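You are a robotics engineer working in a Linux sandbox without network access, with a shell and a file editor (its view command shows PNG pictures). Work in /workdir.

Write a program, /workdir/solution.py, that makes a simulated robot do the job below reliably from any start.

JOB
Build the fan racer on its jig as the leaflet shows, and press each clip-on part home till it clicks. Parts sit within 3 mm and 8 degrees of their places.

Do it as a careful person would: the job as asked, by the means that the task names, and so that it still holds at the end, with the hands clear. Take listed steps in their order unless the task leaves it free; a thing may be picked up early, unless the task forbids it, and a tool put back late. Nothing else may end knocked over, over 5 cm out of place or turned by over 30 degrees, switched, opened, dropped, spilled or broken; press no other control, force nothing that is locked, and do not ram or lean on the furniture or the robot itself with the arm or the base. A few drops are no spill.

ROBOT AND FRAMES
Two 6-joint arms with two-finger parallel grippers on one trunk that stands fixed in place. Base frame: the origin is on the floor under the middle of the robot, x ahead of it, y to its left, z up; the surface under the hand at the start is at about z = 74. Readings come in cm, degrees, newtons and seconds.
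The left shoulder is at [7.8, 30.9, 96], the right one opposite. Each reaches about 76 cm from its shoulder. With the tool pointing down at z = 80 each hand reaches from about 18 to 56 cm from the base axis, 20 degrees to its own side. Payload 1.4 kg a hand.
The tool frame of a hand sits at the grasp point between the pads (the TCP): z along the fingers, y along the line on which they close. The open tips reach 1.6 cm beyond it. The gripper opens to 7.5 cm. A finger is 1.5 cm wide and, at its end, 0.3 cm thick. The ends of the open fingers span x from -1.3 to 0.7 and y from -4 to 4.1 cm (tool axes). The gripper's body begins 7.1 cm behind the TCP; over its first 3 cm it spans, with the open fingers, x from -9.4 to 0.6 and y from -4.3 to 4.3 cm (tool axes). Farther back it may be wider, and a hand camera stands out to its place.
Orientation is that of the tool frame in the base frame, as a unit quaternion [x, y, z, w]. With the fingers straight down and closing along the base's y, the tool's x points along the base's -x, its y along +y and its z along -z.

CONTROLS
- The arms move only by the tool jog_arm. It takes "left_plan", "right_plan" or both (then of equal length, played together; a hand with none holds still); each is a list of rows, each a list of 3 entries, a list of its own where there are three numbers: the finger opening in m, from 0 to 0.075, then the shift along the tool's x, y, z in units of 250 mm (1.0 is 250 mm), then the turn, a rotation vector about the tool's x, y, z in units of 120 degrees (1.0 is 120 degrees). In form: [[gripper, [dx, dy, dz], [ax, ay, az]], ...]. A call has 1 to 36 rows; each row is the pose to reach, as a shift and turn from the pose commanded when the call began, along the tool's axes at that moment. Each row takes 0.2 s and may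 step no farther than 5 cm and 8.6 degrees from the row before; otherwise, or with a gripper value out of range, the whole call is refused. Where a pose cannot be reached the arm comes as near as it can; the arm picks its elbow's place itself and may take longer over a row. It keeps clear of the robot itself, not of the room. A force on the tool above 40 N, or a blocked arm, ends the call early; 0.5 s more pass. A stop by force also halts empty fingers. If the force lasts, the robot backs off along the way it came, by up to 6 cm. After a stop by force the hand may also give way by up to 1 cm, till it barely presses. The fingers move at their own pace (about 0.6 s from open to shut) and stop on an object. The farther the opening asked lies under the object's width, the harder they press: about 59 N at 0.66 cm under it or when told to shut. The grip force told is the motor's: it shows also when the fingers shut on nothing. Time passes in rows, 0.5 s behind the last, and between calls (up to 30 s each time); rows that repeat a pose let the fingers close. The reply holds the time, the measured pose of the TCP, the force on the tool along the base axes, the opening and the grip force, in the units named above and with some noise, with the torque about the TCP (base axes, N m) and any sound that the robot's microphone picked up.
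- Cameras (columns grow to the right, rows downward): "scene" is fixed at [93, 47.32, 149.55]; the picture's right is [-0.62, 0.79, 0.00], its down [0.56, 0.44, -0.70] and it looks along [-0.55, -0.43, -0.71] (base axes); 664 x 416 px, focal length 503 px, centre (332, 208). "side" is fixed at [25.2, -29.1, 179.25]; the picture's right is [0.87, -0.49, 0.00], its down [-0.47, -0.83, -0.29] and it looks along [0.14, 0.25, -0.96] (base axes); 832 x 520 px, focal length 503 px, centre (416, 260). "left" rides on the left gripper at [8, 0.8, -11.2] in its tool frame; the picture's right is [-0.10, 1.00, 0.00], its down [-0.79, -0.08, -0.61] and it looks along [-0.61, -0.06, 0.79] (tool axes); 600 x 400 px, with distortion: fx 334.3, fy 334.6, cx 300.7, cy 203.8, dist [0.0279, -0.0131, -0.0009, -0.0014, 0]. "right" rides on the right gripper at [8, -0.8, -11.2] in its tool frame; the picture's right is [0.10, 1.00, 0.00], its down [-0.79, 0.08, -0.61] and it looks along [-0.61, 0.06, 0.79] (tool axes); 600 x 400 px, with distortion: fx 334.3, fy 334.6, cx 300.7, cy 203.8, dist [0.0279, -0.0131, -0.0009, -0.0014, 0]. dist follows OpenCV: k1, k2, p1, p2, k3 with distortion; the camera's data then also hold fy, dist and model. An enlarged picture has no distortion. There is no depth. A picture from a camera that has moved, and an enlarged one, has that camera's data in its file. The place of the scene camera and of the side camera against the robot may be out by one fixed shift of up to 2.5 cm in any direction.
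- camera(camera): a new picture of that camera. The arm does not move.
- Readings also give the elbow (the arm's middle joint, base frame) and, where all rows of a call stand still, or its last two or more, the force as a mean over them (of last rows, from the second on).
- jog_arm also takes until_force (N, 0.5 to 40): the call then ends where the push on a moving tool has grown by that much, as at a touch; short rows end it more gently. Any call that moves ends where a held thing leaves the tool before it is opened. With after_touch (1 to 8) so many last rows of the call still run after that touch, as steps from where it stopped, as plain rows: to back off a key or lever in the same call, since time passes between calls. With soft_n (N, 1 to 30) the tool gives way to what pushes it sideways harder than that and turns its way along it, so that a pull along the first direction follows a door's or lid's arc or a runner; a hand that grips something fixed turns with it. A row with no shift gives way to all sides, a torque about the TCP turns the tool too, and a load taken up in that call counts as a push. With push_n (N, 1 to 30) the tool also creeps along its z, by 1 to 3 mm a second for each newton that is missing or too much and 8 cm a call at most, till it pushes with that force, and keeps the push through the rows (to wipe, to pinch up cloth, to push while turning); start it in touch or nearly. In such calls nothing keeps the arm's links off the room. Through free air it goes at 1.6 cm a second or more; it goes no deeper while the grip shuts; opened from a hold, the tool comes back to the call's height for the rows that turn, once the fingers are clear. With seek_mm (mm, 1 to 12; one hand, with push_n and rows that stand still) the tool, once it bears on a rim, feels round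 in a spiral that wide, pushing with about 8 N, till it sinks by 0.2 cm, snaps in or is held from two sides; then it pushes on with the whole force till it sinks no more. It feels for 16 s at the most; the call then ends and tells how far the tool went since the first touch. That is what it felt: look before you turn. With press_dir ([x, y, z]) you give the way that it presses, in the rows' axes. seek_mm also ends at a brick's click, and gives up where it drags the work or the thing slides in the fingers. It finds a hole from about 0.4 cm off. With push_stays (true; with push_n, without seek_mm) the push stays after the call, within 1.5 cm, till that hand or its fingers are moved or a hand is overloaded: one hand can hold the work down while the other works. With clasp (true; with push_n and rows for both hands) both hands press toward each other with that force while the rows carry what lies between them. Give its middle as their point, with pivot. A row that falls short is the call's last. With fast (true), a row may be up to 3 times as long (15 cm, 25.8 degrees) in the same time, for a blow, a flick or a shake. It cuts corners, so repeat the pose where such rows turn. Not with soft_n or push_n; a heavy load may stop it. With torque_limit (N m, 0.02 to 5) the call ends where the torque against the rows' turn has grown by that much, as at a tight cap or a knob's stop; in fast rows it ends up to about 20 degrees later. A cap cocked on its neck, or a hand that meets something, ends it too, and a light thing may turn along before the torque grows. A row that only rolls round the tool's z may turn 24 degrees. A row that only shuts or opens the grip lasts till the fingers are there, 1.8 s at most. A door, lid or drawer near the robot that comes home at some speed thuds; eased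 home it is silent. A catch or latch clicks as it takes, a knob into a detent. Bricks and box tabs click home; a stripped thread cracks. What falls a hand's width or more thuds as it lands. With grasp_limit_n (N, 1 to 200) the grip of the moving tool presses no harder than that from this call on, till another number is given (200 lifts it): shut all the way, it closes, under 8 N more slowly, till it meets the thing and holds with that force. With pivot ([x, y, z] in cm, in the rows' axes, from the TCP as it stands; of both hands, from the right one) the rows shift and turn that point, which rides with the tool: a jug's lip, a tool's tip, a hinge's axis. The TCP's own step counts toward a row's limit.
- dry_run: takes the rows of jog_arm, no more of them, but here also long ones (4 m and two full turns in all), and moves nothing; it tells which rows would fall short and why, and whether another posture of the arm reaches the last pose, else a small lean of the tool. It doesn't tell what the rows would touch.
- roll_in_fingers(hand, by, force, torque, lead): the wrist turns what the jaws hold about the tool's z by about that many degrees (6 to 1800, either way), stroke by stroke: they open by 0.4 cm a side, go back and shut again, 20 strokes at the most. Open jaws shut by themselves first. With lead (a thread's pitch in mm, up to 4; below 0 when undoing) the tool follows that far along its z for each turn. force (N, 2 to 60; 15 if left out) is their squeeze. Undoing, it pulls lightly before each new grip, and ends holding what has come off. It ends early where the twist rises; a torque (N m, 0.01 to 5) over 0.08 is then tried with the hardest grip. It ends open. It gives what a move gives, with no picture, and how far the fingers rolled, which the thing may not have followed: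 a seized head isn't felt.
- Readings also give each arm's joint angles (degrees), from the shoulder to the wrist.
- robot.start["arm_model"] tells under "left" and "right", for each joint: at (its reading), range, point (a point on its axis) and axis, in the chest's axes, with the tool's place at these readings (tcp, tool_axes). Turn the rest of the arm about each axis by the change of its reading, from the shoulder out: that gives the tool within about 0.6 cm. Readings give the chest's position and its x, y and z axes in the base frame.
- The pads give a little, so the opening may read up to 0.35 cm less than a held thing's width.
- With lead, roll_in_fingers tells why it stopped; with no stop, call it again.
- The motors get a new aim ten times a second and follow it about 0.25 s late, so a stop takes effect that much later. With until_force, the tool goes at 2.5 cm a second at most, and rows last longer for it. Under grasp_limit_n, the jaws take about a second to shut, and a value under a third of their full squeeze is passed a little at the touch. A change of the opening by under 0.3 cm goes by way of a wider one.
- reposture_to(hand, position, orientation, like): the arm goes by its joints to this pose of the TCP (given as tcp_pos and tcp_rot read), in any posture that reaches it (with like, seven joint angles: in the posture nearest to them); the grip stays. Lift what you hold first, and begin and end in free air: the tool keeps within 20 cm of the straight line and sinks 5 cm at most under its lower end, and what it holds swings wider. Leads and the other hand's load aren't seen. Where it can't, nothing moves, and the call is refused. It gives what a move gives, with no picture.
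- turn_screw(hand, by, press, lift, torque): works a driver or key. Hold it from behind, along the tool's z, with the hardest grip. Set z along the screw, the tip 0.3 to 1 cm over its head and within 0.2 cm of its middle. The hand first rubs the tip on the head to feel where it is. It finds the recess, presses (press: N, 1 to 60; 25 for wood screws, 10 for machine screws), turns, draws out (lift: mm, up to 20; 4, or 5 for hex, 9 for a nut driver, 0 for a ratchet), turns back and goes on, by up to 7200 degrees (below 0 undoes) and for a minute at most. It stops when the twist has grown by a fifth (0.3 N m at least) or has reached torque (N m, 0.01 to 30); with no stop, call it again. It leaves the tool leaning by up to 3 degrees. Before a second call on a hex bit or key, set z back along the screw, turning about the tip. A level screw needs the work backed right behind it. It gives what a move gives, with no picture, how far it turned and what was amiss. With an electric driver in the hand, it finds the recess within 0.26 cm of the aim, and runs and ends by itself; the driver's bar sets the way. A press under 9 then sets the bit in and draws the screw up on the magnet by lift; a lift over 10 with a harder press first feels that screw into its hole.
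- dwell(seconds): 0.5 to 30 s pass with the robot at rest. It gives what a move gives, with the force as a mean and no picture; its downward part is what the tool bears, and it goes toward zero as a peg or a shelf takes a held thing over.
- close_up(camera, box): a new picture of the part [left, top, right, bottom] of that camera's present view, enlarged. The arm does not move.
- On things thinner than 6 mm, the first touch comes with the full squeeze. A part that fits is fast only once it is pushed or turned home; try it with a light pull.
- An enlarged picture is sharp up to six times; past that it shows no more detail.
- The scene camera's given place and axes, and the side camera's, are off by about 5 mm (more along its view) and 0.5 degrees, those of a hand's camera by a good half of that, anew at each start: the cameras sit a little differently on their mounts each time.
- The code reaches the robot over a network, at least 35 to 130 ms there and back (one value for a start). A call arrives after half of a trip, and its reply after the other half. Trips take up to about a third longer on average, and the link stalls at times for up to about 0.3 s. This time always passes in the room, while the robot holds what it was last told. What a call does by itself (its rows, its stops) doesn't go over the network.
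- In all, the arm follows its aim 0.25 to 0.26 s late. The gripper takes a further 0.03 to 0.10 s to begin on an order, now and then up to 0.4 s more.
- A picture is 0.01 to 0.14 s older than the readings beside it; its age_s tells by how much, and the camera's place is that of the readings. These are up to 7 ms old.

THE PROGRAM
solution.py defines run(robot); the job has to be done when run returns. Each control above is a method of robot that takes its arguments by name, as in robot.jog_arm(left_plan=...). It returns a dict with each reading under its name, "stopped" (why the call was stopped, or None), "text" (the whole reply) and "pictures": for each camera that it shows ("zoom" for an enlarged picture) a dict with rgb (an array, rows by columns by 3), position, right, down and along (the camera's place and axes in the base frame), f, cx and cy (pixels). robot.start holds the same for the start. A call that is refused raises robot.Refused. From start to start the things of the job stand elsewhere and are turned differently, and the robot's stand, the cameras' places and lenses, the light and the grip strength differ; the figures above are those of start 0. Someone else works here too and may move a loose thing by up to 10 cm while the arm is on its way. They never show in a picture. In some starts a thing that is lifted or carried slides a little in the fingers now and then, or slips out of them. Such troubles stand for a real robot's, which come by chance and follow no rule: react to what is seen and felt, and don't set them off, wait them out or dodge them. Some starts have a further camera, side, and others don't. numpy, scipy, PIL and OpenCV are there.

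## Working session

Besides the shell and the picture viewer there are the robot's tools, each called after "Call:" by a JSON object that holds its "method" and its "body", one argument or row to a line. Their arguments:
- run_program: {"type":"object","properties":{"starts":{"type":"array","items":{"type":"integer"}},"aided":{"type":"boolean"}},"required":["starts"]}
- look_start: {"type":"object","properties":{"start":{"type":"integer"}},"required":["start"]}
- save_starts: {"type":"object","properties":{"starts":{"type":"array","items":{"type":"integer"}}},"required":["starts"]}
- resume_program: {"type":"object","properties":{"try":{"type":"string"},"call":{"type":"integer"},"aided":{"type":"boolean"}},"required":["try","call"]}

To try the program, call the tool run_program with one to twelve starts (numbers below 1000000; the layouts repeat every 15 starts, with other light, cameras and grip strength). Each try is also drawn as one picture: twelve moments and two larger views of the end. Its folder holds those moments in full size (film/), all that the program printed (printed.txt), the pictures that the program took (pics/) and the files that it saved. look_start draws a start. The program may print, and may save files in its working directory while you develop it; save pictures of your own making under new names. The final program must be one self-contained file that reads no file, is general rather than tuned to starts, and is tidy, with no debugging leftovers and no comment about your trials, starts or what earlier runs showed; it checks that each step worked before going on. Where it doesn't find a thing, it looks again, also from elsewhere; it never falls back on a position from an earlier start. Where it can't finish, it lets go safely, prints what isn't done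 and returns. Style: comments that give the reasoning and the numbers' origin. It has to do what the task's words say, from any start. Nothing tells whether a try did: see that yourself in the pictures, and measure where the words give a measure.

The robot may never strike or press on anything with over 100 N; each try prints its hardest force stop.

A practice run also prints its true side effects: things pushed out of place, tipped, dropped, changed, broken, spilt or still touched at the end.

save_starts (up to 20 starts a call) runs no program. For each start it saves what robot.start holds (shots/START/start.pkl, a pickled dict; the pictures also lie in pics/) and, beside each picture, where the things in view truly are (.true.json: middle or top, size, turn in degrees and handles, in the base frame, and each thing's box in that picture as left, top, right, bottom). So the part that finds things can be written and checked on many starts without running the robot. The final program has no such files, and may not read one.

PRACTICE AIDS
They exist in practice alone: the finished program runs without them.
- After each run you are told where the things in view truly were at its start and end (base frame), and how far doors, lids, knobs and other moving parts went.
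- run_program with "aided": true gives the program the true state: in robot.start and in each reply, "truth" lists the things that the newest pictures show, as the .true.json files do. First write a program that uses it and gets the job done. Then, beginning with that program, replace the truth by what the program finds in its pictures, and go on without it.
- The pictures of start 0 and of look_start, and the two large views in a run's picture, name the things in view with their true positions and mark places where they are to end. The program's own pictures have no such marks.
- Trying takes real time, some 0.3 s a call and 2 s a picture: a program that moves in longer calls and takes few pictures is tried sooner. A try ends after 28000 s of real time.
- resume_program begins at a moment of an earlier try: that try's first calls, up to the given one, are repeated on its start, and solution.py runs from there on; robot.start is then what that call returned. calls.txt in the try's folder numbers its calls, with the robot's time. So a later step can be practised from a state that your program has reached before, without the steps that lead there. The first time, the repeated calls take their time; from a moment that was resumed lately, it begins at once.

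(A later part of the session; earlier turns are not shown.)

```bash
cd /workdir && cat src/a_geo.py src/b_parts.py
```

```text
import time  #D
from functools import cached_property, lru_cache
from itertools import product
from types import SimpleNamespace

import cv2
import numpy as np
from scipy.spatial import ConvexHull
from scipy.spatial.transform import Rotation

# ---------------------------------------------------------------------------------------------
# Geometry. Lengths are in cm, poses are 4 x 4 matrices.
# ---------------------------------------------------------------------------------------------
EX, EY, EZ = np.eye(3)
rad, deg = np.radians, np.degrees
norm = np.linalg.norm


def unit(v):
    v = np.asarray(v, float)
    return v / np.maximum(norm(v, axis=-1, keepdims=True), 1e-12)


def rotv(v):
    """The rotation matrix of a rotation vector (radians)."""
    return cv2.Rodrigues(np.asarray(v, float))[0]


def logr(R):
    """The rotation vector of a rotation matrix."""
    return Rotation.from_matrix(R[:3, :3]).as_rotvec()


def pose(R=None, p=(0, 0, 0)):
    T = np.eye(4)
    if R is not None:
        T[:3, :3] = R
    T[:3, 3] = p
    return T


def shift(x, y, z):
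    return pose(None, (x, y, z))


def turn(axis, degrees):
    return pose(rotv(unit(axis) * rad(degrees)))


def inv(T):
    return pose(T[:3, :3].T, -T[:3, :3].T @ T[:3, 3])


def apply(T, points):
    return np.asarray(points, float) @ T[:3, :3].T + T[:3, 3]


def moved(T, v):
    """T shifted by v along the outer axes."""
    return pose(T[:3, :3], T[:3, 3] + v)


def nudged(T, twist):
    """T turned about its own origin by twist[:3] and shifted by twist[3:], in the outer axes."""
    return pose(rotv(twist[:3]) @ T[:3, :3], T[:3, 3] + twist[3:])


def gap(A, B):
    """The twist that nudges B to A."""
    return np.r_[logr(A[:3, :3] @ B[:3, :3].T), A[:3, 3] - B[:3, 3]]


def apart(A, B):
    """How far two poses differ, in cm and degrees."""
    g = gap(A, B)
    return norm(g[3:]), deg(norm(g[:3]))


def skew(v):
    return np.array([[0, -v[2], v[1]], [v[2], 0, -v[0]], [-v[1], v[0], 0]])


def aligning(a, b):
    """The least rotation that takes the direction a to the direction b."""
    c = np.cross(a, b)
    if norm(c) < 1e-9 and np.dot(a, b) < 0:
        return rotv(unit(np.cross(a, [0.31, 0.55, 0.77])) * np.pi)
    return rotv(unit(c) * np.arctan2(norm(c), np.dot(a, b)))


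def directions(count):
    """Evenly spread directions: a spiral that goes on by the golden angle."""
    z, angle = np.linspace(-1, 1, 2 * count + 1)[1::2], 2.39996 * np.arange(count)
    return np.c_[np.sqrt(1 - z * z) * np.cos(angle), np.sqrt(1 - z * z) * np.sin(angle), z]


ALL_ROUND = directions(64)


class Piece:
    """A convex solid of one paint: the hull of some points, grown by a rounding radius. A smooth one
    stands for a curved surface and shows no creases."""

    def __init__(self, points, paint, rounding=0.0, trust=1.0, smooth=False):
        points = np.asarray(points, float)
        hull = ConvexHull(points)
        same = np.abs(hull.equations[:, None] - hull.equations[None]).max(2) < 1e-5
        firsts, face = np.unique(same.argmax(1), return_inverse=True)
        self.normals = hull.equations[firsts, :3]
        self.levels = rounding - hull.equations[firsts, 3]
        edges = [(*np.delete(hull.simplices[i], k), face[i], face[j])
                 for i, others in enumerate(hull.neighbors) for k, j in enumerate(others)
                 if i < j and face[i] != face[j]]
        edges = np.array(edges)
        self.ends = points[edges[:, :2]]
        self.sides = edges[:, 2:]
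        self.corners = points[hull.vertices]
        self.middle = (self.corners.min(0) + self.corners.max(0)) / 2
        self.radius = norm(self.corners - self.middle, axis=1).max() + 1.8 * rounding
        self.paint, self.rounding, self.trust, self.smooth = paint, rounding, trust, smooth


def box(xs, ys, zs, paint, rounding=0.0, trust=1.0):
    spans = [(min(s) + rounding, max(s) - rounding) for s in (xs, ys, zs)]
    return Piece(list(product(*spans)), paint, rounding, trust)


def slab(half_x, half_y, corner, zs, paint, rounding=0.0, at=(0, 0), facets=3):
    """An upright block whose plan has round corners."""
    arc = rad(np.linspace(0, 90, facets + 1))
    plan = [(sx * (half_x - corner + (corner - rounding) * np.cos(a)) + at[0],
             sy * (half_y - corner + (corner - rounding) * np.sin(a)) + at[1])
            for a in arc for sx in (-1, 1) for sy in (-1, 1)]
    return Piece([(x, y, z) for x, y in plan for z in (zs[0] + rounding, zs[1] - rounding)], paint, rounding)


def lathe(profile, axis, at, paint, facets=20, trust=1.0, smooth=False):
    """A convex solid of revolution from (height, radius) pairs along the axis with that number."""
    arc = np.arange(facets) * 2 * np.pi / facets
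    fair = 2 / (1 + np.cos(np.pi / facets))     # so that the facets lie as far in as the corners lie out
    points = [(h, r * fair * np.cos(a), r * fair * np.sin(a)) for h, r in profile for a in arc]
    return Piece(np.roll(points, axis, axis=1) + at, paint, trust=trust, smooth=smooth)


def prism(outline, axis, span, paint, rounding=0.0, trust=1.0):
    """An outline in the two other axes (in their natural order), drawn out along the axis with that number."""
    return Piece([np.insert(np.array(p, float), axis, h) for p in outline for h in span], paint, rounding, trust)


class Shape(list):
    """The pieces that make up one thing."""

    def __init__(self, pieces):
        super().__init__(pieces)
        self.middles, self.radii = np.array([p.middle for p in self]), np.array([p.radius for p in self])
        corners = np.vstack([p.corners + p.rounding * np.sign(p.corners - p.middle) for p in self])
        self.hull = corners[ConvexHull(corners).vertices]
        self.middle = (corners.min(0) + corners.max(0)) / 2
        self.radius = norm(corners - self.middle, axis=1).max()

    @cached_property
    def skin(self):
        """Its surface in some 200 patches: their middles, their paints, and the area that each shows to each of ALL_ROUND."""
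        line = np.linspace(-self.radius, self.radius, 36)
        grid = np.array(list(product(line, line, [0])))
        hits = []
        for k, direction in enumerate(ALL_ROUND):
            rays = unit(grid @ (aligning(EZ, direction) @ rotv(k * EZ)).T - 100 * direction)
            reach, who, paint, normal = cast(self.middle + 100 * direction, rays, [(self, np.eye(4))])
            hits.append(np.c_[self.middle + 100 * direction + rays * reach[:, None], normal, paint, np.full(len(rays), k)][who == 0])
        hits = np.vstack(hits)
        for size in 0.3 * 1.15 ** np.arange(16):
            keys = np.c_[np.floor(hits[:, :3] / size), np.abs(hits[:, 3:6]).argmax(1), hits[:, 6]] @ 100.0 ** np.arange(5)
            _, first, patch, counts = np.unique(keys, return_index=True, return_inverse=True, return_counts=True)
            if len(first) < 220:
                break
        middles = np.array([np.bincount(patch, c) for c in hits.T[:3]]).T / counts[:, None]
        areas = np.zeros((len(ALL_ROUND), len(first)), np.float32)
        np.add.at(areas, (hits[:, 7].astype(int), patch), (line[1] - line[0]) ** 2)
        return middles.astype(np.float32), hits[first, 6].astype(int), areas


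def toward(rays, middles, radii):
    """Which rays from the origin pass through which spheres."""
    clear = (middles ** 2).sum(-1) - radii ** 2
    return (rays @ middles.T > np.sqrt(np.maximum(clear, 0))) | (clear < 0)


def cast(origin, rays, solids):
    """What each ray meets first among solids, a list of (shape, pose): its range, the solid's
    number (-1 for none), the piece's paint and the normal there."""
    n = len(rays)
    reach, who = np.full(n, 1e4), np.full(n, -1)
    paint, normal = np.full(n, -1), np.zeros((n, 3))
    for number, (shape, T) in enumerate(solids):
        some = np.flatnonzero(toward(rays, apply(T, shape.middle) - origin, shape.radius))
        if not len(some):
            continue
        o, d = (origin - T[:3, 3]) @ T[:3, :3], rays[some] @ T[:3, :3]
        near = toward(d, shape.middles - o, shape.radii)
        for k in np.flatnonzero(near.any(0)):
            piece, which = shape[k], some[near[:, k]]
            slope = piece.normals @ d[near[:, k]].T
            t = (piece.levels - piece.normals @ o)[:, None] / np.where(np.abs(slope) < 1e-9, 1e-9, slope)
            entry = np.where(slope < 0, t, -1e9)
            first = entry.max(0)
            hit = (first < np.where(slope < 0, 1e9, t).min(0)) & (first > 0) & (first < reach[which])
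            which = which[hit]
            reach[which], who[which], paint[which] = first[hit], number, piece.paint
            normal[which] = piece.normals[entry[:, hit].argmax(0)] @ T[:3, :3].T
    return reach, who, paint, normal


def skyline(pieces, T, xs, ys):
    """The height of the top of some pieces at the pose T over a grid; -inf beside them."""
    top = np.full((len(xs), len(ys)), -np.inf, np.float32)
    for piece in pieces:
        corners, normals = apply(T, piece.corners), piece.normals @ T[:3, :3].T
        rows, columns = (slice(*np.searchsorted(line, (c.min() - piece.rounding, c.max() + piece.rounding)))
                         for line, c in zip((xs, ys), corners.T))
        room = piece.levels + normals @ T[:3, 3] - xs[rows, None, None] * normals[:, 0] - ys[columns, None] * normals[:, 1]
        upward = normals[:, 2] > -1e-6
        heights = room / np.where(upward, np.maximum(normals[:, 2], 1e-6), normals[:, 2])
        high, low = heights[..., upward].min(-1), heights[..., ~upward].max(-1)
        top[rows, columns] = np.maximum(top[rows, columns], np.where(low <= high, high, -np.inf))
    return top


def across(axis, low, high=None, slack=0.035):
    """A pair of faces to pinch: a frame whose z is the axis across them, and their heights in it."""
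    return pose(aligning(unit(axis), EZ)), low, -low if high is None else high, slack


def turns(axis, count):
    return np.array([turn(axis, 360 * k / count) for k in range(count)])


class Kind:
    """What is to be known about one kind of part.

    pinches: its pairs of faces; alike: the turns that leave it looking the same; lead: how far over its
    seat it first meets the car; axis: the one that it is round about; spins: the turns that its seat leaves
    free; drop: how far over its seat it may be let go."""

    def __init__(self, paint, pinches, alike=turns(EZ, 2), lead=0.8, clips=True, axis=None, spins=None, drop=0.0):
        self.paint, self.pinches, self.alike, self.lead, self.clips, self.axis = paint, pinches, alike, lead, clips, axis
        self.spins, self.drop = alike if spins is None else spins, drop

    def righted(self, T):
        """A round part's pose, rolled till its z is uppermost."""
        if self.axis is None or self.axis[2]:
            return T
        up = T[2, :3] - self.axis * (T[2, :3] @ self.axis)
        return T @ turn(self.axis, deg(np.arctan2(np.cross(EZ, up) @ self.axis, up[2])))

    def rolled_as(self, T, other):
        """A round part's pose, rolled as it is in another one; the pictures don't tell."""
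        return T if self.axis is None else pose(aligning(other[:3, :3] @ self.axis, T[:3, :3] @ self.axis) @ other[:3, :3], T[:3, 3])

    def off(self, A, B):
        """How far the pose A is from the nearest look-alike of B, in cm and degrees."""
        between = (inv(A) @ B @ self.alike)[:, :3, :3]
        cosine = (np.trace(between, axis1=1, axis2=2) - 1) / 2 if self.axis is None else between @ self.axis @ self.axis
        return norm(A[:3, 3] - B[:3, 3]), deg(np.arccos(np.clip(cosine.max(), -1, 1)))

    def same(self, A, B):
        cm, degrees = self.off(A, B)
        return cm < 0.6 and degrees < 25


AS_IT_IS = turns(EZ, 1)
ROLLED = np.array([yaw @ turn(EY, roll) for yaw in turns(EZ, 2) for roll in (0, -20, 20, -40, 40)])
KINDS = dict(
    wheels=Kind(BLACK, [across(EX, -WHEEL)], ROLLED, 0.75, clips=False, axis=EY),
    keeper=Kind(BLUE, [across(EX, -1.395), across(EY, -1.4), across(EZ, 0, 1.49)]),
    battery=Kind(PRINT, [across(EX, -2.43, 2.44), across(EY, -1.32), across(EZ, 0, 1.68)], AS_IT_IS, 0.7, clips=False),
    jumper=Kind(RED, [across(EX, -0.7), across(EY, -1.3), across(EZ, 0, 1.97)]),
    strap=Kind(BLACK, [across(EX, -0.8), across(EY, -2.41)]),
    bumper=Kind(ORANGE, [across(EX, -1.2), across(EY, -2.89), across(EZ, 0, 1.25)]),
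    lamp=Kind(YELLOW, [across(EX, -0.75, slack=0.05)], turns(EZ, 20), 0.75, axis=EZ),
    pylon=Kind(ORANGE, [across(EX, -2.26), across(EY, -2.1), across(EX, -1.8), across(EY, -1.29)], AS_IT_IS),
    motor=Kind(STEEL, [across(EY, -MOTOR_RADIUS), across(EX, -1.885)], AS_IT_IS, 1.0, clips=False, axis=EX, drop=0.3),
    clamp=Kind(BLUE, [across(EX, -0.9), across(EY, -2.1)]),
    propeller=Kind(PINK, [], turns(EZ, 3), 1.0, spins=turns(EZ, 36)),
    fin=Kind(ORANGE, [across(EX, -1.06), across(EY, -0.1), across(EY, -0.8), across(EX, -0.9, 2.38)], AS_IT_IS),
    guard=Kind(BLACK, [across(EX, -0.59)], AS_IT_IS))

# The leaflet's steps in their order: each part with its seat on the chassis. The far lamp goes on before
# the near one, over which the fingers pass, and the fin before the guard, which would be in their way.
STEPS = [("wheels", shift(AXLES[0], 0, 0.6)), ("wheels", shift(AXLES[1], 0, 0.6)),
         ("keeper", shift(AXLES[0], 0, 0)), ("keeper", shift(AXLES[1], 0, 0)),
         ("battery", shift(-4.52, 0, 0)), ("jumper", shift(-0.7, 0, 0)), ("strap", shift(-4.5, 0, 0)),
         ("bumper", shift(-12.4, 0, 0)), ("lamp", shift(-12.4, 1.9, 1.25)), ("lamp", shift(-12.4, -1.9, 1.25)),
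         ("pylon", shift(5.6, 0, 0)), ("motor", shift(5.6, 0, 3.0 + MOTOR_RADIUS)), ("clamp", shift(5.6, 0, 3.23)),
         ("propeller", shift(7.95, 0, 3.0 + MOTOR_RADIUS) @ turn(EY, 90)),
         ("fin", shift(11.85, 0, 0)), ("guard", shift(10, 0, 0))]
```

```bash
cd /workdir && cat src/b_models.py src/d_arm.py
```

```text
# ---------------------------------------------------------------------------------------------
# Models
# ---------------------------------------------------------------------------------------------
# Each paint's usual tone in the pictures (log red/green, log blue/green, log brightness), and how much
# each of the three varies with light and shade.
PAINTS = dict(
    MAT=((-0.23, -0.19, 4.32), (0.05, 0.04, 0.35)), WOOD=((0.17, -0.29, 4.86), (0.07, 0.09, 0.4)),
    BOARD=((0.25, -0.38, 4.1), (0.07, 0.07, 0.6)), WHITE=((0.05, -0.08, 5.05), (0.05, 0.05, 0.4)),
    LABEL=((0.08, -0.16, 5.1), (0.05, 0.05, 0.4)), COPPER=((0.54, -0.46, 4.3), (0.1, 0.1, 0.4)),
    BRASS=((0.2, -0.45, 4.5), (0.07, 0.12, 0.4)), BLACK=((0.0, -0.04, 3.7), (0.07, 0.06, 0.55)),
    BLUE=((-0.41, 0.38, 4.45), (0.12, 0.07, 0.45)), ORANGE=((0.65, -0.73, 4.3), (0.1, 0.18, 0.45)),
    RED=((0.99, -0.15, 4.15), (0.17, 0.08, 0.5)), YELLOW=((0.2, -1.12, 4.7), (0.05, 0.22, 0.35)),
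    PINK=((0.48, 0.07, 4.9), (0.1, 0.05, 0.35)), STEEL=((-0.02, -0.04, 4.65), (0.07, 0.06, 0.45)),
    CHROME=((-0.2, -0.2, 4.05), (0.18, 0.1, 0.5)), PRINT=((-0.22, 0.18, 4.55), (0.24, 0.19, 0.5)),
    HOLE=((0.9, -0.2, 3.2), (0.3, 0.2, 0.4)), HIDDEN=((0.03, -0.07, 3.8), (0.07, 0.07, 0.55)),
    ROOM=((0.05, -0.08, 4.6), (0.25, 0.25, 0.9)))
(MAT, WOOD, BOARD, WHITE, LABEL, COPPER, BRASS, BLACK, BLUE, ORANGE, RED, YELLOW, PINK, STEEL, CHROME, PRINT,
 HOLE, HIDDEN, ROOM) = range(len(PAINTS))
TONES, PLAY = np.array(list(PAINTS.values())).swapaxes(0, 1)

# All sizes below were measured by fitting these shapes to close views of the kit. A part's frame is the
# one it has on the car: x toward the rear, z up, the origin in the middle of its underside.
BOTH = (-1, 1)
TABLE_Z, MAT_Z, PLATE_Z = 74.0, 75.2, 76.6
MAT_HALF = np.array([15.95, 36.9])
AXLES = (-9.0, 2.0)
WHEEL, MOTOR_RADIUS, GUARD_MIDDLE = 1.86, 1.38, 4.39


def peg(x, y, paint=WHITE, z=0.0, tall=0.8):
    return lathe([(z, 0.245), (z + tall - 0.18, 0.245), (z + tall, 0.12)], 2, (x, y, 0), paint, 12)


def wall(inner, out, thick, tall, axis, span, paint, lip=0.17, slope=0.23):
    """An upright wall whose inner top edge is chamfered; out is 1 or -1, tall its two heights."""
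    foot, top = tall
    section = ((0, foot), (thick, foot), (thick, top), (thick - lip, top), (0, top - slope))
    return prism([(inner + out * u, z) for u, z in section], axis, span, paint)


def mat_model():
    """The mat on the table, with its label and the kit's wooden holders. The origin is the middle of its top."""
    xs, ys = np.outer(MAT_HALF, BOTH)
    pieces = [box(xs, ys, (-0.03, 0), MAT), box(xs, ys, (-1.2, -0.03), BOARD, trust=0),
              box((-15.54, -13.55), (-7.45, 7.45), (-0.02, 0.005), LABEL),
              box((-19, 62), (-62, 62), (-3, -1.2), WOOD, trust=0),
              lathe([(0, 0.42), (1.0, 0.42)], 2, (0.5, -30.47, 0), BOARD, 10, trust=0),
              *(box((x - 0.22, x + 0.22), (-31.85, -28.75), (0, 0.4), BOARD, trust=0) for x in (8.8, 11.2)),
              *(lathe([(0, 0.25), (0.8, 0.25)], 2, (-9.95, y, 0), BOARD, 8, trust=0) for y in (-27.45, -28.5))]
    return pieces + [box((4.74, 12.3), (y - 0.21, y + 0.21), (0, 0.37), BOARD, trust=0.5) for y in (21.21, 23.73, 29.74, 32.28)]


def chassis_model():
    """The chassis on its jig. The origin is the middle of the plate's top."""
    pieces = [slab(13.42, 2.41, 0.53, (-0.58, 0), WHITE, 0.04), box((-14, 14), (-2.4, 2.4), (-1.4, -0.58), BOARD, trust=0.3)]
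    pieces += [peg(x, 0) for x in (4.6, 6.6, 11.5, 12.55)]
    for s in BOTH:
        pieces.append(box((s * 13.45, s * 14.02), (-1.61, 1.61), (-0.58, -0.17), BOARD, 0.03, 0.5))
        pieces += [box((x - 0.9, x + 0.9), (s * 2.44, s * 3.0), (-1.4, -0.17), BOARD, 0.03, 0.5) for x in (-3.7, 7.8)]
        pieces += [peg(-12.4, s * 0.9), peg(-4.5, s * 1.93), peg(-0.7, s * 0.7, BRASS), peg(10, s * 2.0)]
        pieces.append(box((-2.03, 4.39), (s * 0.51, s * 0.89), (-0.1, 0.005), COPPER))
        for a in AXLES:
            pieces += [peg(a + s * 0.9, 0), box((a - 0.18, a + 0.18), (s * 1.7, s * 2.31), (0, 0.44), WHITE)]
            pieces += [wall(a + t * 0.18, t, 0.48, (0, 1.2), 1, (s * 1.7, s * 2.31), WHITE, 0.23, 0.36) for t in BOTH]
        end = -4.525 + s * 2.475     # the battery's bay
        pieces.append(wall(end, s, 0.31, (0, 0.7), 1, (-1.35, 1.35), WHITE))
        pieces += [wall(t * 1.35, t, 0.31, (0, 0.7), 0, (end + s * 0.31, end - s * 0.6), WHITE) for t in BOTH]
    return pieces


def wheels_model():
    """Its origin is the middle of the axle."""
    tyres = [lathe([(s * 2.61, WHEEL), (s * 3.47, WHEEL)], 1, (0, 0, 0), BLACK, 24) for s in BOTH]
    return tyres + [lathe([(-2.61, 0.15), (2.61, 0.15)], 1, (0, 0, 0), STEEL, 10)]


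def battery_model():
    top, inside = (1.56, 1.684), (-1.29, 1.29)
    return [box((-2.43, 2.11), (-1.32, 1.32), (0, 1.68), PRINT, 0.1),
            box((-2.4, -1.11), inside, top, WHITE, 0.05), box((1.67, 2.08), inside, top, WHITE, 0.05),
            box((2, 2.114), (-1.22, 1.22), (0.1, 1.58), BLACK, trust=0),
            box((-2.434, -2.3), (-1.22, 1.22), (0.1, 1.58), CHROME, trust=0),
            *(lathe([(2.11, r), (2.44, r)], 0, (0, y, 0.84), STEEL, 8, 0.2) for y, r in ((-0.65, 0.27), (0.65, 0.37)))]


def bridge(half_x, half_y, tall, inner, under, paint):
    """A bar on two legs."""
    xs = (-half_x, half_x)
    legs = [box(xs, (s * inner, s * half_y), (0, under + 0.1), paint, 0.05) for s in BOTH]
    return [box(xs, (-half_y, half_y), (under, tall), paint, 0.05)] + legs


def keeper_model():
    legs = [box((s * 0.25, s * 1.395), (-1.4, 1.4), (0, 0.95), BLUE, 0.06) for s in BOTH]
    return [box((-1.395, 1.395), (-1.4, 1.4), (0.85, 1.49), BLUE, 0.06)] + legs


def jumper_model():
    """Only the two holes in its underside tell that from its top."""
    holes = [lathe([(-0.005, 0.28), (0.02, 0.28)], 2, (0, s * 0.7, 0), HOLE, 10) for s in BOTH]
    return [slab(0.7, 1.3, 0.35, (0, 1.97), RED, 0.1)] + holes


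def bumper_model():
    return [slab(1.2, 2.89, 0.82, (0, 1.25), ORANGE, 0.06)] + [peg(0, s * 1.9, ORANGE, 1.25, 0.75) for s in BOTH]


def lamp_model():
    dome = [(0.95, 0.71), (1.26, 0.7), (1.6, 0.59), (1.78, 0.33)]
    return [lathe([(0, 0.75), (0.95, 0.75)], 2, (0, 0, 0), CHROME), lathe(dome, 2, (0, 0, 0), YELLOW, smooth=True)]


def pylon_model():
    """The tray's front wall is the lower one, to let the motor's tabs pass."""
    pieces = [slab(1.8, 1.29, 0.25, (0, 1.15), ORANGE, 0.06, facets=2),
              box((-1.17, 1.17), (-0.84, 0.84), (1.05, 2.7), ORANGE, 0.08), box((-2.26, 2.26), (-1.74, 1.74), (2.63, 3.0), ORANGE)]
    for s, height in zip(BOTH, (3.3, 3.72)):
        pieces += [wall(s * 1.43, s, 0.31, (3.0, 4.0), 0, (-2.26, 2.26), ORANGE),
                   wall(s * 1.95, s, 0.31, (3.0, height), 1, (-1.43, 1.43), ORANGE, slope=0.2),
                   box((-1.22, 1.22), (s * 1.74, s * 2.1), (2.9, 3.25), ORANGE, trust=0.3)]
        pieces += [wall(t * 0.93, t, 0.29, (3.25, 4.0), 1, (s * 1.74, s * 2.1), ORANGE, 0.1) for t in BOTH]
    return pieces


def motor_model():
    """Its origin is the middle of the can; the shaft points along x."""
    r, at = MOTOR_RADIUS, (0, 0, 0)
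    return [lathe([(-1.885, r - 0.06), (-1.825, r), (1.825, r), (1.885, r - 0.06)], 0, at, STEEL, 24),
            lathe([(-2.16, 0.49), (2.14, 0.49)], 0, at, STEEL, 12), lathe([(2.14, 0.115), (3.3, 0.115)], 0, at, STEEL, 10),
            *(box((-2.48, -1.885), (-0.17, 0.17), (s * 0.76, s * 0.8), BRASS) for s in BOTH)]


def propeller_model():
    """Its z runs along the hub, from the mouth of the hole to the nose. A station of a blade is its
    radius, its two edges and their heights."""
    stations = ((0.4, 0.5, -0.4, 0.88, 0.2), (1.0, 1.04, -0.77, 0.9, 0.12), (1.6, 1.3, -0.96, 0.89, 0.12),
                (2.2, 1.35, -1.0, 0.87, 0.14), (2.8, 1.16, -0.8, 0.79, 0.2), (3.39, 0.7, -0.23, 0.65, 0.38))
    rims = np.array([[(r, y, z + skin) for y, z in ((a, za), (b, zb)) for skin in (-0.03, 0.03)] for r, a, b, za, zb in stations])
    blades = [Piece(apply(turn(EZ, angle), rims[k:k + 2].reshape(-1, 3)), PINK, smooth=True)
              for angle in (63.3, 183.3, 303.3) for k in range(len(rims) - 1)]
    return [lathe([(0, 0.6), (0.9, 0.56), (1.0, 0.45)], 2, (0, 0, 0), PINK, 14)] + blades


def guard_model():
    """The spokes lie toward its rear."""
    def ring(radii, xs, count, trust):
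        fair, step = 2 / (1 + np.cos(np.pi / count)), 2 * np.pi / count
        return [prism([(fair * r * np.sin(a), GUARD_MIDDLE - fair * r * np.cos(a)) for r in radii for a in (k * step, (k + 1) * step)],
                      0, xs, BLACK, trust=trust) for k in range(count)]

    rear = (0.1, 0.39)
    spoke = np.array([(0, r, w) for r in (0.95, 3.72) for w in (-0.09, 0.09)])
    spokes = [prism(apply(turn(EX, 60 * k), spoke)[:, 1:] + (0, GUARD_MIDDLE), 0, rear, BLACK, trust=0.7) for k in range(6)]
    rings = ring((3.71, 3.97), (-0.59, 0.59), 24, 1) + ring((2.17, 2.37), rear, 14, 0.5) + ring((0.72, 0.96), rear, 8, 0.5)
    return [box((-0.59, 0.59), (-2.41, 2.41), (0, 1.1), BLACK, 0.04)] + rings + spokes


def fin_model():
    blade = [(-0.9, 1.1), (0.9, 1.1), (2.38, 3.4), (2.38, 7.25), (0.35, 7.25), (-0.9, 4.37)]
    return [slab(1.06, 0.8, 0.32, (0, 1.15), ORANGE, 0.06, facets=2), prism(blade, 1, (-0.1, 0.1), ORANGE)]


SHAPES = {kind: Shape(pieces) for kind, pieces in dict(
    wheels=wheels_model(), keeper=keeper_model(), battery=battery_model(), bumper=bumper_model(), lamp=lamp_model(),
    jumper=jumper_model(), strap=bridge(0.8, 2.41, 2.15, 1.46, 1.8, BLACK), pylon=pylon_model(), motor=motor_model(),
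    clamp=bridge(0.9, 2.1, 2.97, 1.76, 2.67, BLUE), propeller=propeller_model(), guard=guard_model(), fin=fin_model()).items()}
MAT_SHAPE, CHASSIS_SHAPE = Shape(mat_model()), Shape(chassis_model())
# The leaflet is an A3 sheet that leans back by 1 in 2. Its origin is the middle of its foot.
LEAFLET_SHAPE = Shape([prism([(0, 0), (13.4, 26.8), (14, 0)], 1, (-21, 21), ROOM, trust=0)])
MAT_LINES = np.array([[(x, -36, 0), (x, 36, 0)] for x in range(-15, 16, 5)] + [[(-15, y, 0), (15, y, 0)] for y in range(-35, 36, 5)], float)
CHASSIS_ON_MAT = shift(4.52, 0.02, PLATE_Z - MAT_Z) @ turn(EZ, -90)

# A finger's sections from its tip back: z, the x of its slanting edge, and how far its inner and its
# outer face lie outside the opening. Its straight edge is at x = 0.6.
TIP = 1.6
FINGER = np.array([(TIP, -0.58, 0.01, 0.31), (-1.08, -3.0, 0.09, 0.78), (-5, -6.7, 0.45, 2.38), (-7.2, -9.4, 0.6, 2.9)])


def fingers_model(opening, paint, grown=0.0):
    r = 0.06
    sections = [[(x, opening / 2 + y, min(z, TIP - r)) for x in (back + r, 0.6 - r) for y in (inner + r, outer - r)]
                for z, back, inner, outer in FINGER]
    return Shape(Piece(np.vstack(sections[k:k + 2]) * (1, s, 1), paint, r + grown, trust=k < 2, smooth=True) for s in BOTH for k in range(3))

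# ---------------------------------------------------------------------------------------------
# The arms. Their joints here are: azimuth, shoulder, elbow, wrist pitch, wrist side and roll (degrees).
# ---------------------------------------------------------------------------------------------
# The links' sizes follow from the robot's arm model. The limits keep some degrees from the joints' ends,
# and the elbow away from the stretched arm.
SIDES = dict(left=1, right=-1)
UPPER_ARM, FOREARM, CRANK, WRIST_LINK = 26.4, 25.224, 13.762, 7.4
WRIST_TO_TCP = np.array([4.4, 0, 16.63])
LOWEST, HIGHEST = np.array([-95, -40, 30, -85, -80, -114]), np.array([95, 110, 165, 85, 80, 114])
# Friction: a joint comes to rest this far behind its aim when it has turned down, or up (measured in free air).
LAG = np.array([[-0.22, -1.08, -0.55, -0.45, -0.41, -0.35], [0.25, 0.78, 0.68, 0.45, 0.41, 0.35]])
STIFFNESS = np.array([80, 80, 80, 10, 10, 10])      # N m per radian that a joint is held off its aim
WIDEST = 7.5


def shoulder_of(side):
    return np.array([6.0, 30.0 * SIDES[side], 96.0])


def forward(side, joints):
    """The tool's pose at some joint angles, and how it turns and shifts per degree of each."""
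    azimuth, shoulder, elbow, pitch, lean, roll = np.moveaxis(rad(joints), -1, 0)[..., None]
    out, across = np.cos(azimuth) * EX + np.sin(azimuth) * EY, np.cos(azimuth) * EY - np.sin(azimuth) * EX
    toward = lambda angle: np.sin(angle) * out + np.cos(angle) * EZ
    link = toward(shoulder + elbow + pitch)
    steps = [0 * out + shoulder_of(side), 2 * out, UPPER_ARM * toward(shoulder),
             FOREARM * toward(shoulder + elbow - rad(CRANK)), WRIST_LINK * link, 0 * out]
    hinges = np.cumsum(np.stack(steps, -2), -2)
    z, level = np.cos(lean) * link + np.sin(lean) * across, np.cross(across, link)
    x = np.cos(roll) * level + np.sin(roll) * np.cross(z, level)
    T = np.zeros(x.shape[:-1] + (4, 4)) + np.eye(4)
    T[..., :3, :3] = np.stack([x, np.cross(z, x), z], -1)
    T[..., :3, 3] = hinges[..., 5, :] + T[..., :3, :3] @ WRIST_TO_TCP
    axes = np.stack([0 * out + EZ, across, across, across, -level, z], -2)
    rates = np.concatenate([axes, np.cross(axes, T[..., None, :3, 3] - hinges)], -1)
    return T, rad(np.swapaxes(rates, -1, -2))


def inverse(side, T):
    """The joint angles for some tool poses; out of reach, the elbow comes out stretched."""
    x, z = T[..., :3, 0], T[..., :3, 2]
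    wrist = T[..., :3, 3] - T[..., :3, :3] @ WRIST_TO_TCP - shoulder_of(side)
    out = unit(wrist * (1, 1, 0))
    across = np.cross(EZ, out)
    dot = lambda a, b: (a * b).sum(-1)
    link = unit(z - dot(z, across)[..., None] * across)
    far, high = dot(wrist - WRIST_LINK * link, out) - 2, (wrist - WRIST_LINK * link)[..., 2]
    bend = np.arccos(np.clip((far ** 2 + high ** 2 - UPPER_ARM ** 2 - FOREARM ** 2) / (2 * UPPER_ARM * FOREARM), -1, 1))
    shoulder = np.arctan2(far, high) - np.arctan2(FOREARM * np.sin(bend), UPPER_ARM + FOREARM * np.cos(bend))
    elbow, level = bend + rad(CRANK), np.cross(across, link)
    pitch = np.arctan2(dot(link, out), link[..., 2]) % (2 * np.pi) - shoulder - elbow
    return deg(np.stack([np.arctan2(out[..., 1], out[..., 0]), shoulder, elbow, pitch, np.arcsin(np.clip(dot(z, across), -1, 1)),
                         np.arctan2(dot(x, np.cross(z, level)), dot(x, level))], -1))


def leeway(joints):
    """How many degrees the joint that is nearest to its limit has left."""
    return np.minimum(joints - LOWEST, HIGHEST - joints).min(-1)


class Flex:
    """How an arm's true pose differs from its readings, learnt by a Kalman filter from its camera.

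    Each joint is off by a constant, by its sag, by a gain, by the play in its gears and by a remainder
    that is forgotten as the arm moves on. The robot's place and the tool's mount are a little off too."""

    def __init__(self, side):
        self.side = side
        self.values = np.zeros(42)
        self.values[18:24] = (-0.15, 0, 0, 0, -0.1, -0.1)
        self.rest = np.array([0.1, 0.12, 0.15, 0.2, 0.2, 0.25])
        self.spread = np.diag(np.r_[[2] * 6, 0.01, [0.8] * 4, 0.01, [0.2] * 6, [0.06] * 6, self.rest,
                                    0.003, 0.003, 0.01, 1.5, 1.5, 0.7, [0.005] * 3, [0.3] * 3] ** 2)

    def features(self, joints, slack):
        levers = deg(forward(self.side, joints)[1][..., 5, :]) / (1, 50, 30, 15, 15, 15)
        terms = (1, levers, rad(joints - (0, 30, 90, 45, 0, 0)), slack, 1)
        return np.stack(np.broadcast_arrays(*terms), -2)

    def bend(self, joints, slack=0):
        return (self.features(joints, slack) * self.values[:30].reshape(5, 6)).sum(-2)

    @property
    def play(self):
        return self.values[18:24]

    def mounts(self):
        return nudged(np.eye(4), self.values[30:36]), nudged(np.eye(4), self.values[36:])

    def tool(self, angles):
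        """The tool's true pose at some true joint angles."""
        stand, mount = self.mounts()
        return stand @ forward(self.side, angles)[0] @ mount

    def angles(self, T):
        stand, mount = self.mounts()
        return inverse(self.side, inv(stand) @ T @ inv(mount))

    def slopes(self, joints, slack, point):
        """How a frame that rides on the tool at this point turns and shifts with each of the values."""
        T, rates = forward(self.side, joints + self.bend(joints, slack))
        carried = lambda arm: np.block([[np.eye(3), np.zeros((3, 3))], [-skew(arm), np.eye(3)]])
        arm = T[:3, :3] @ point
        by_joints = np.hstack([rates * row for row in self.features(joints, slack)])
        return carried(arm) @ np.c_[by_joints, carried(T[:3, 3]), np.kron(np.eye(2), T[:3, :3])]

    def forget(self, travel):
        """The remainder is new after some 25 degrees of travel."""
        kept = np.ones(42)
        kept[24:30] = np.exp(-travel / 25)
        self.values *= kept
        self.spread *= np.outer(kept, kept)
        self.spread[24:30, 24:30] += np.diag(self.rest ** 2 * (1 - kept[24:30] ** 2))

    def unsettle(self, degrees):
        self.spread[24:30, 24:30] += np.diag((self.rest / self.rest[0] * degrees) ** 2)

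    def learn(self, slopes, node):
        """Takes in what a fit has made of a node whose prior came from these slopes."""
        expected = slopes @ self.spread @ slopes.T
        gain = self.spread @ slopes.T @ np.linalg.inv(expected)
        self.values += gain @ gap(node.T, node.prior)
        self.spread -= gain @ (expected - node.spread) @ gain.T


class Arm:
    """One arm, steered by its true joint angles: the readings plus what Flex adds to them."""

    def __init__(self, robot, side):
        self.robot, self.side, self.flex = robot, side, Flex(side)
        self.opening, self.slack, self.aim = WIDEST, np.zeros(6), None
        self.joints = inverse(side, self.pose_in(robot.start))
        self.note(robot.start)
        self.eye_read = inv(self.pose_in(robot.start)) @ camera_pose(robot.start["pictures"][side])
        self.eye = self.eye_read.copy()

    def pose_in(self, reply):
        return pose(Rotation.from_quat(reply[f"{self.side}_tcp_rot"]).as_matrix(), reply[f"{self.side}_tcp_pos"])

    def note_pose(self, T):
        joints = inverse(self.side, T)
        self.slack = np.clip(self.slack + (joints - self.joints) / 0.15, -1, 1)     # the play is about 0.15 degrees each way
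        self.flex.forget(norm(joints - self.joints))
        self.joints = joints

    def note(self, reply):
        self.note_pose(self.pose_in(reply))
        self.width, self.force = reply[f"{self.side}_width"], np.array(reply[f"{self.side}_wrist_force"])
        self.reply = reply
        return reply

    @property
    def angles(self):
        return self.joints + self.flex.bend(self.joints, self.slack)

    @property
    def tool(self):
        return self.flex.tool(self.angles)

    def readings_for(self, angles):
        return angles - self.flex.bend(angles - self.flex.bend(angles))

    @property
    def astray(self):
        """Whether it has come to rest farther from its aim than friction accounts for."""
        return self.aim is None or np.abs(inverse(self.side, self.aim) - self.joints).max() > 4

    def regain_aim(self):
        """Rows count from the last aim, which a stop leaves unknown; a move to a given pose sets it anew."""
        self.aim = forward(self.side, self.joints)[0]
        self.note(self.robot.reposture_to(hand=self.side, position=self.aim[:3, 3].tolist(),
                                          orientation=Rotation.from_matrix(self.aim[:3, :3]).as_quat().tolist()))

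    def send(self, aims, **options):
        """Plays some aims (poses as the arm reads them), cut into rows that are short enough."""
        rows, last = [], self.aim
        for aim in aims:
            step = gap(aim, last)
            count = int(max(norm(step[3:]) / 4.8, deg(norm(step[:3])) / 8.3)) + 1
            rows += [nudged(last, step * k / count) for k in range(1, count)] + [aim]
            last = aim
        for first in range(0, len(rows), 36):
            chunk = rows[first:first + 36]
            plan = [[self.opening / 100, (D[:3, 3] / 25).tolist(), (deg(logr(D)) / 120).tolist()] for D in inv(self.aim) @ chunk]
            self.aim = chunk[-1]
            self.note(self.robot.jog_arm(**{f"{self.side}_plan": plan}, **options))
            if self.reply["stopped"]:
                self.aim = None
                break
        return self.reply

    def aims_for(self, way):
        """The aims that take the joints along a way of true angles. A joint that is to move is aimed ahead
        by its friction and play; one that is to stay is aimed at the middle of its dead band."""
        aims, angles, slack = [], self.angles, self.slack
        for goal in way:
            heading = np.sign(goal - angles) * (np.abs(goal - angles) > 0.012)
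            angles, slack = np.where(heading, goal, angles), np.where(heading, heading, slack)
            joints = angles - self.flex.bend(self.readings_for(angles), slack)
            aims.append(joints + LAG.mean(0) + heading * (LAG[1] - LAG[0]) / 2)
        return list(forward(self.side, np.array(aims))[0])

    def follow(self, way, rest=0, **options):
        if self.aim is None:
            self.regain_aim()
        aims = self.aims_for(way)
        return self.send(aims + aims[-1:] * rest, **options)

    def line_to(self, goal, step):
        """The true angles along the straight line to a pose, in steps that shrink toward its end."""
        start = self.tool
        twist = gap(goal, start)
        length, left = max(norm(twist[3:]), deg(norm(twist[:3])) / 3, 1e-6), [0.0]
        while left[0] + 1.5 * min(step, 0.25 + 0.7 * left[0]) < length:
            left.insert(0, left[0] + min(step, 0.25 + 0.7 * left[0]))
        return list(self.flex.angles(np.array([nudged(start, twist * (1 - d / length)) for d in left])))

    def move(self, goal, step=2.5, **options):
        return self.follow(self.line_to(goal, step), **options)

    def settle(self, goal, back, within, point=(0, 0, TIP), tries=6):
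        """Comes to a pose from the direction back, till a point on the tool is within so many cm of its
        place across that direction. The joints stick and slip, so each arrival differs by about a
        millimetre; coming anew leaves them all leaning the way on."""
        lead = np.zeros(3)
        for attempt in range(tries + 1):
            miss = apply(goal, point) - apply(self.tool, point)
            along = miss @ back
            off = norm(miss - along * back)
            if attempt == tries or (off < within * (1 + 0.12 * attempt) and abs(along) < 0.15):
                return off
            lead += miss * (0.4 if attempt else 0)
            self.follow(self.flex.angles(np.array([moved(goal, lead + back * d) for d in (0.5, 0.5, 0.25, 0)])))

    def push(self, force, point, rows=2):
        """Bears on what the hand touches with a force that acts at a point. Each joint is aimed beyond where it
        is by its share of the load; an aim straight beyond the tool would make the soft wrist shove sideways."""
        if self.aim is None:
            self.regain_aim()
        load = np.r_[np.cross(point - self.tool[:3, 3], force), force] / 100
        lean, friction = deg(load @ deg(forward(self.side, self.angles)[1]) / STIFFNESS), (LAG[1] - LAG[0]) / 2
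        aim = forward(self.side, self.joints + LAG.mean(0) + lean + np.clip(lean, -friction, friction))[0]
        return self.send([nudged(self.aim, gap(aim, self.aim) * k / rows) for k in range(1, rows + 1)])

    def grip(self, opening, **options):
        """Sets the fingers and waits for them."""
        self.opening = float(np.clip(opening, 0, WIDEST))
        if self.aim is None:
            self.regain_aim()
        return self.send([self.aim], **options)
```

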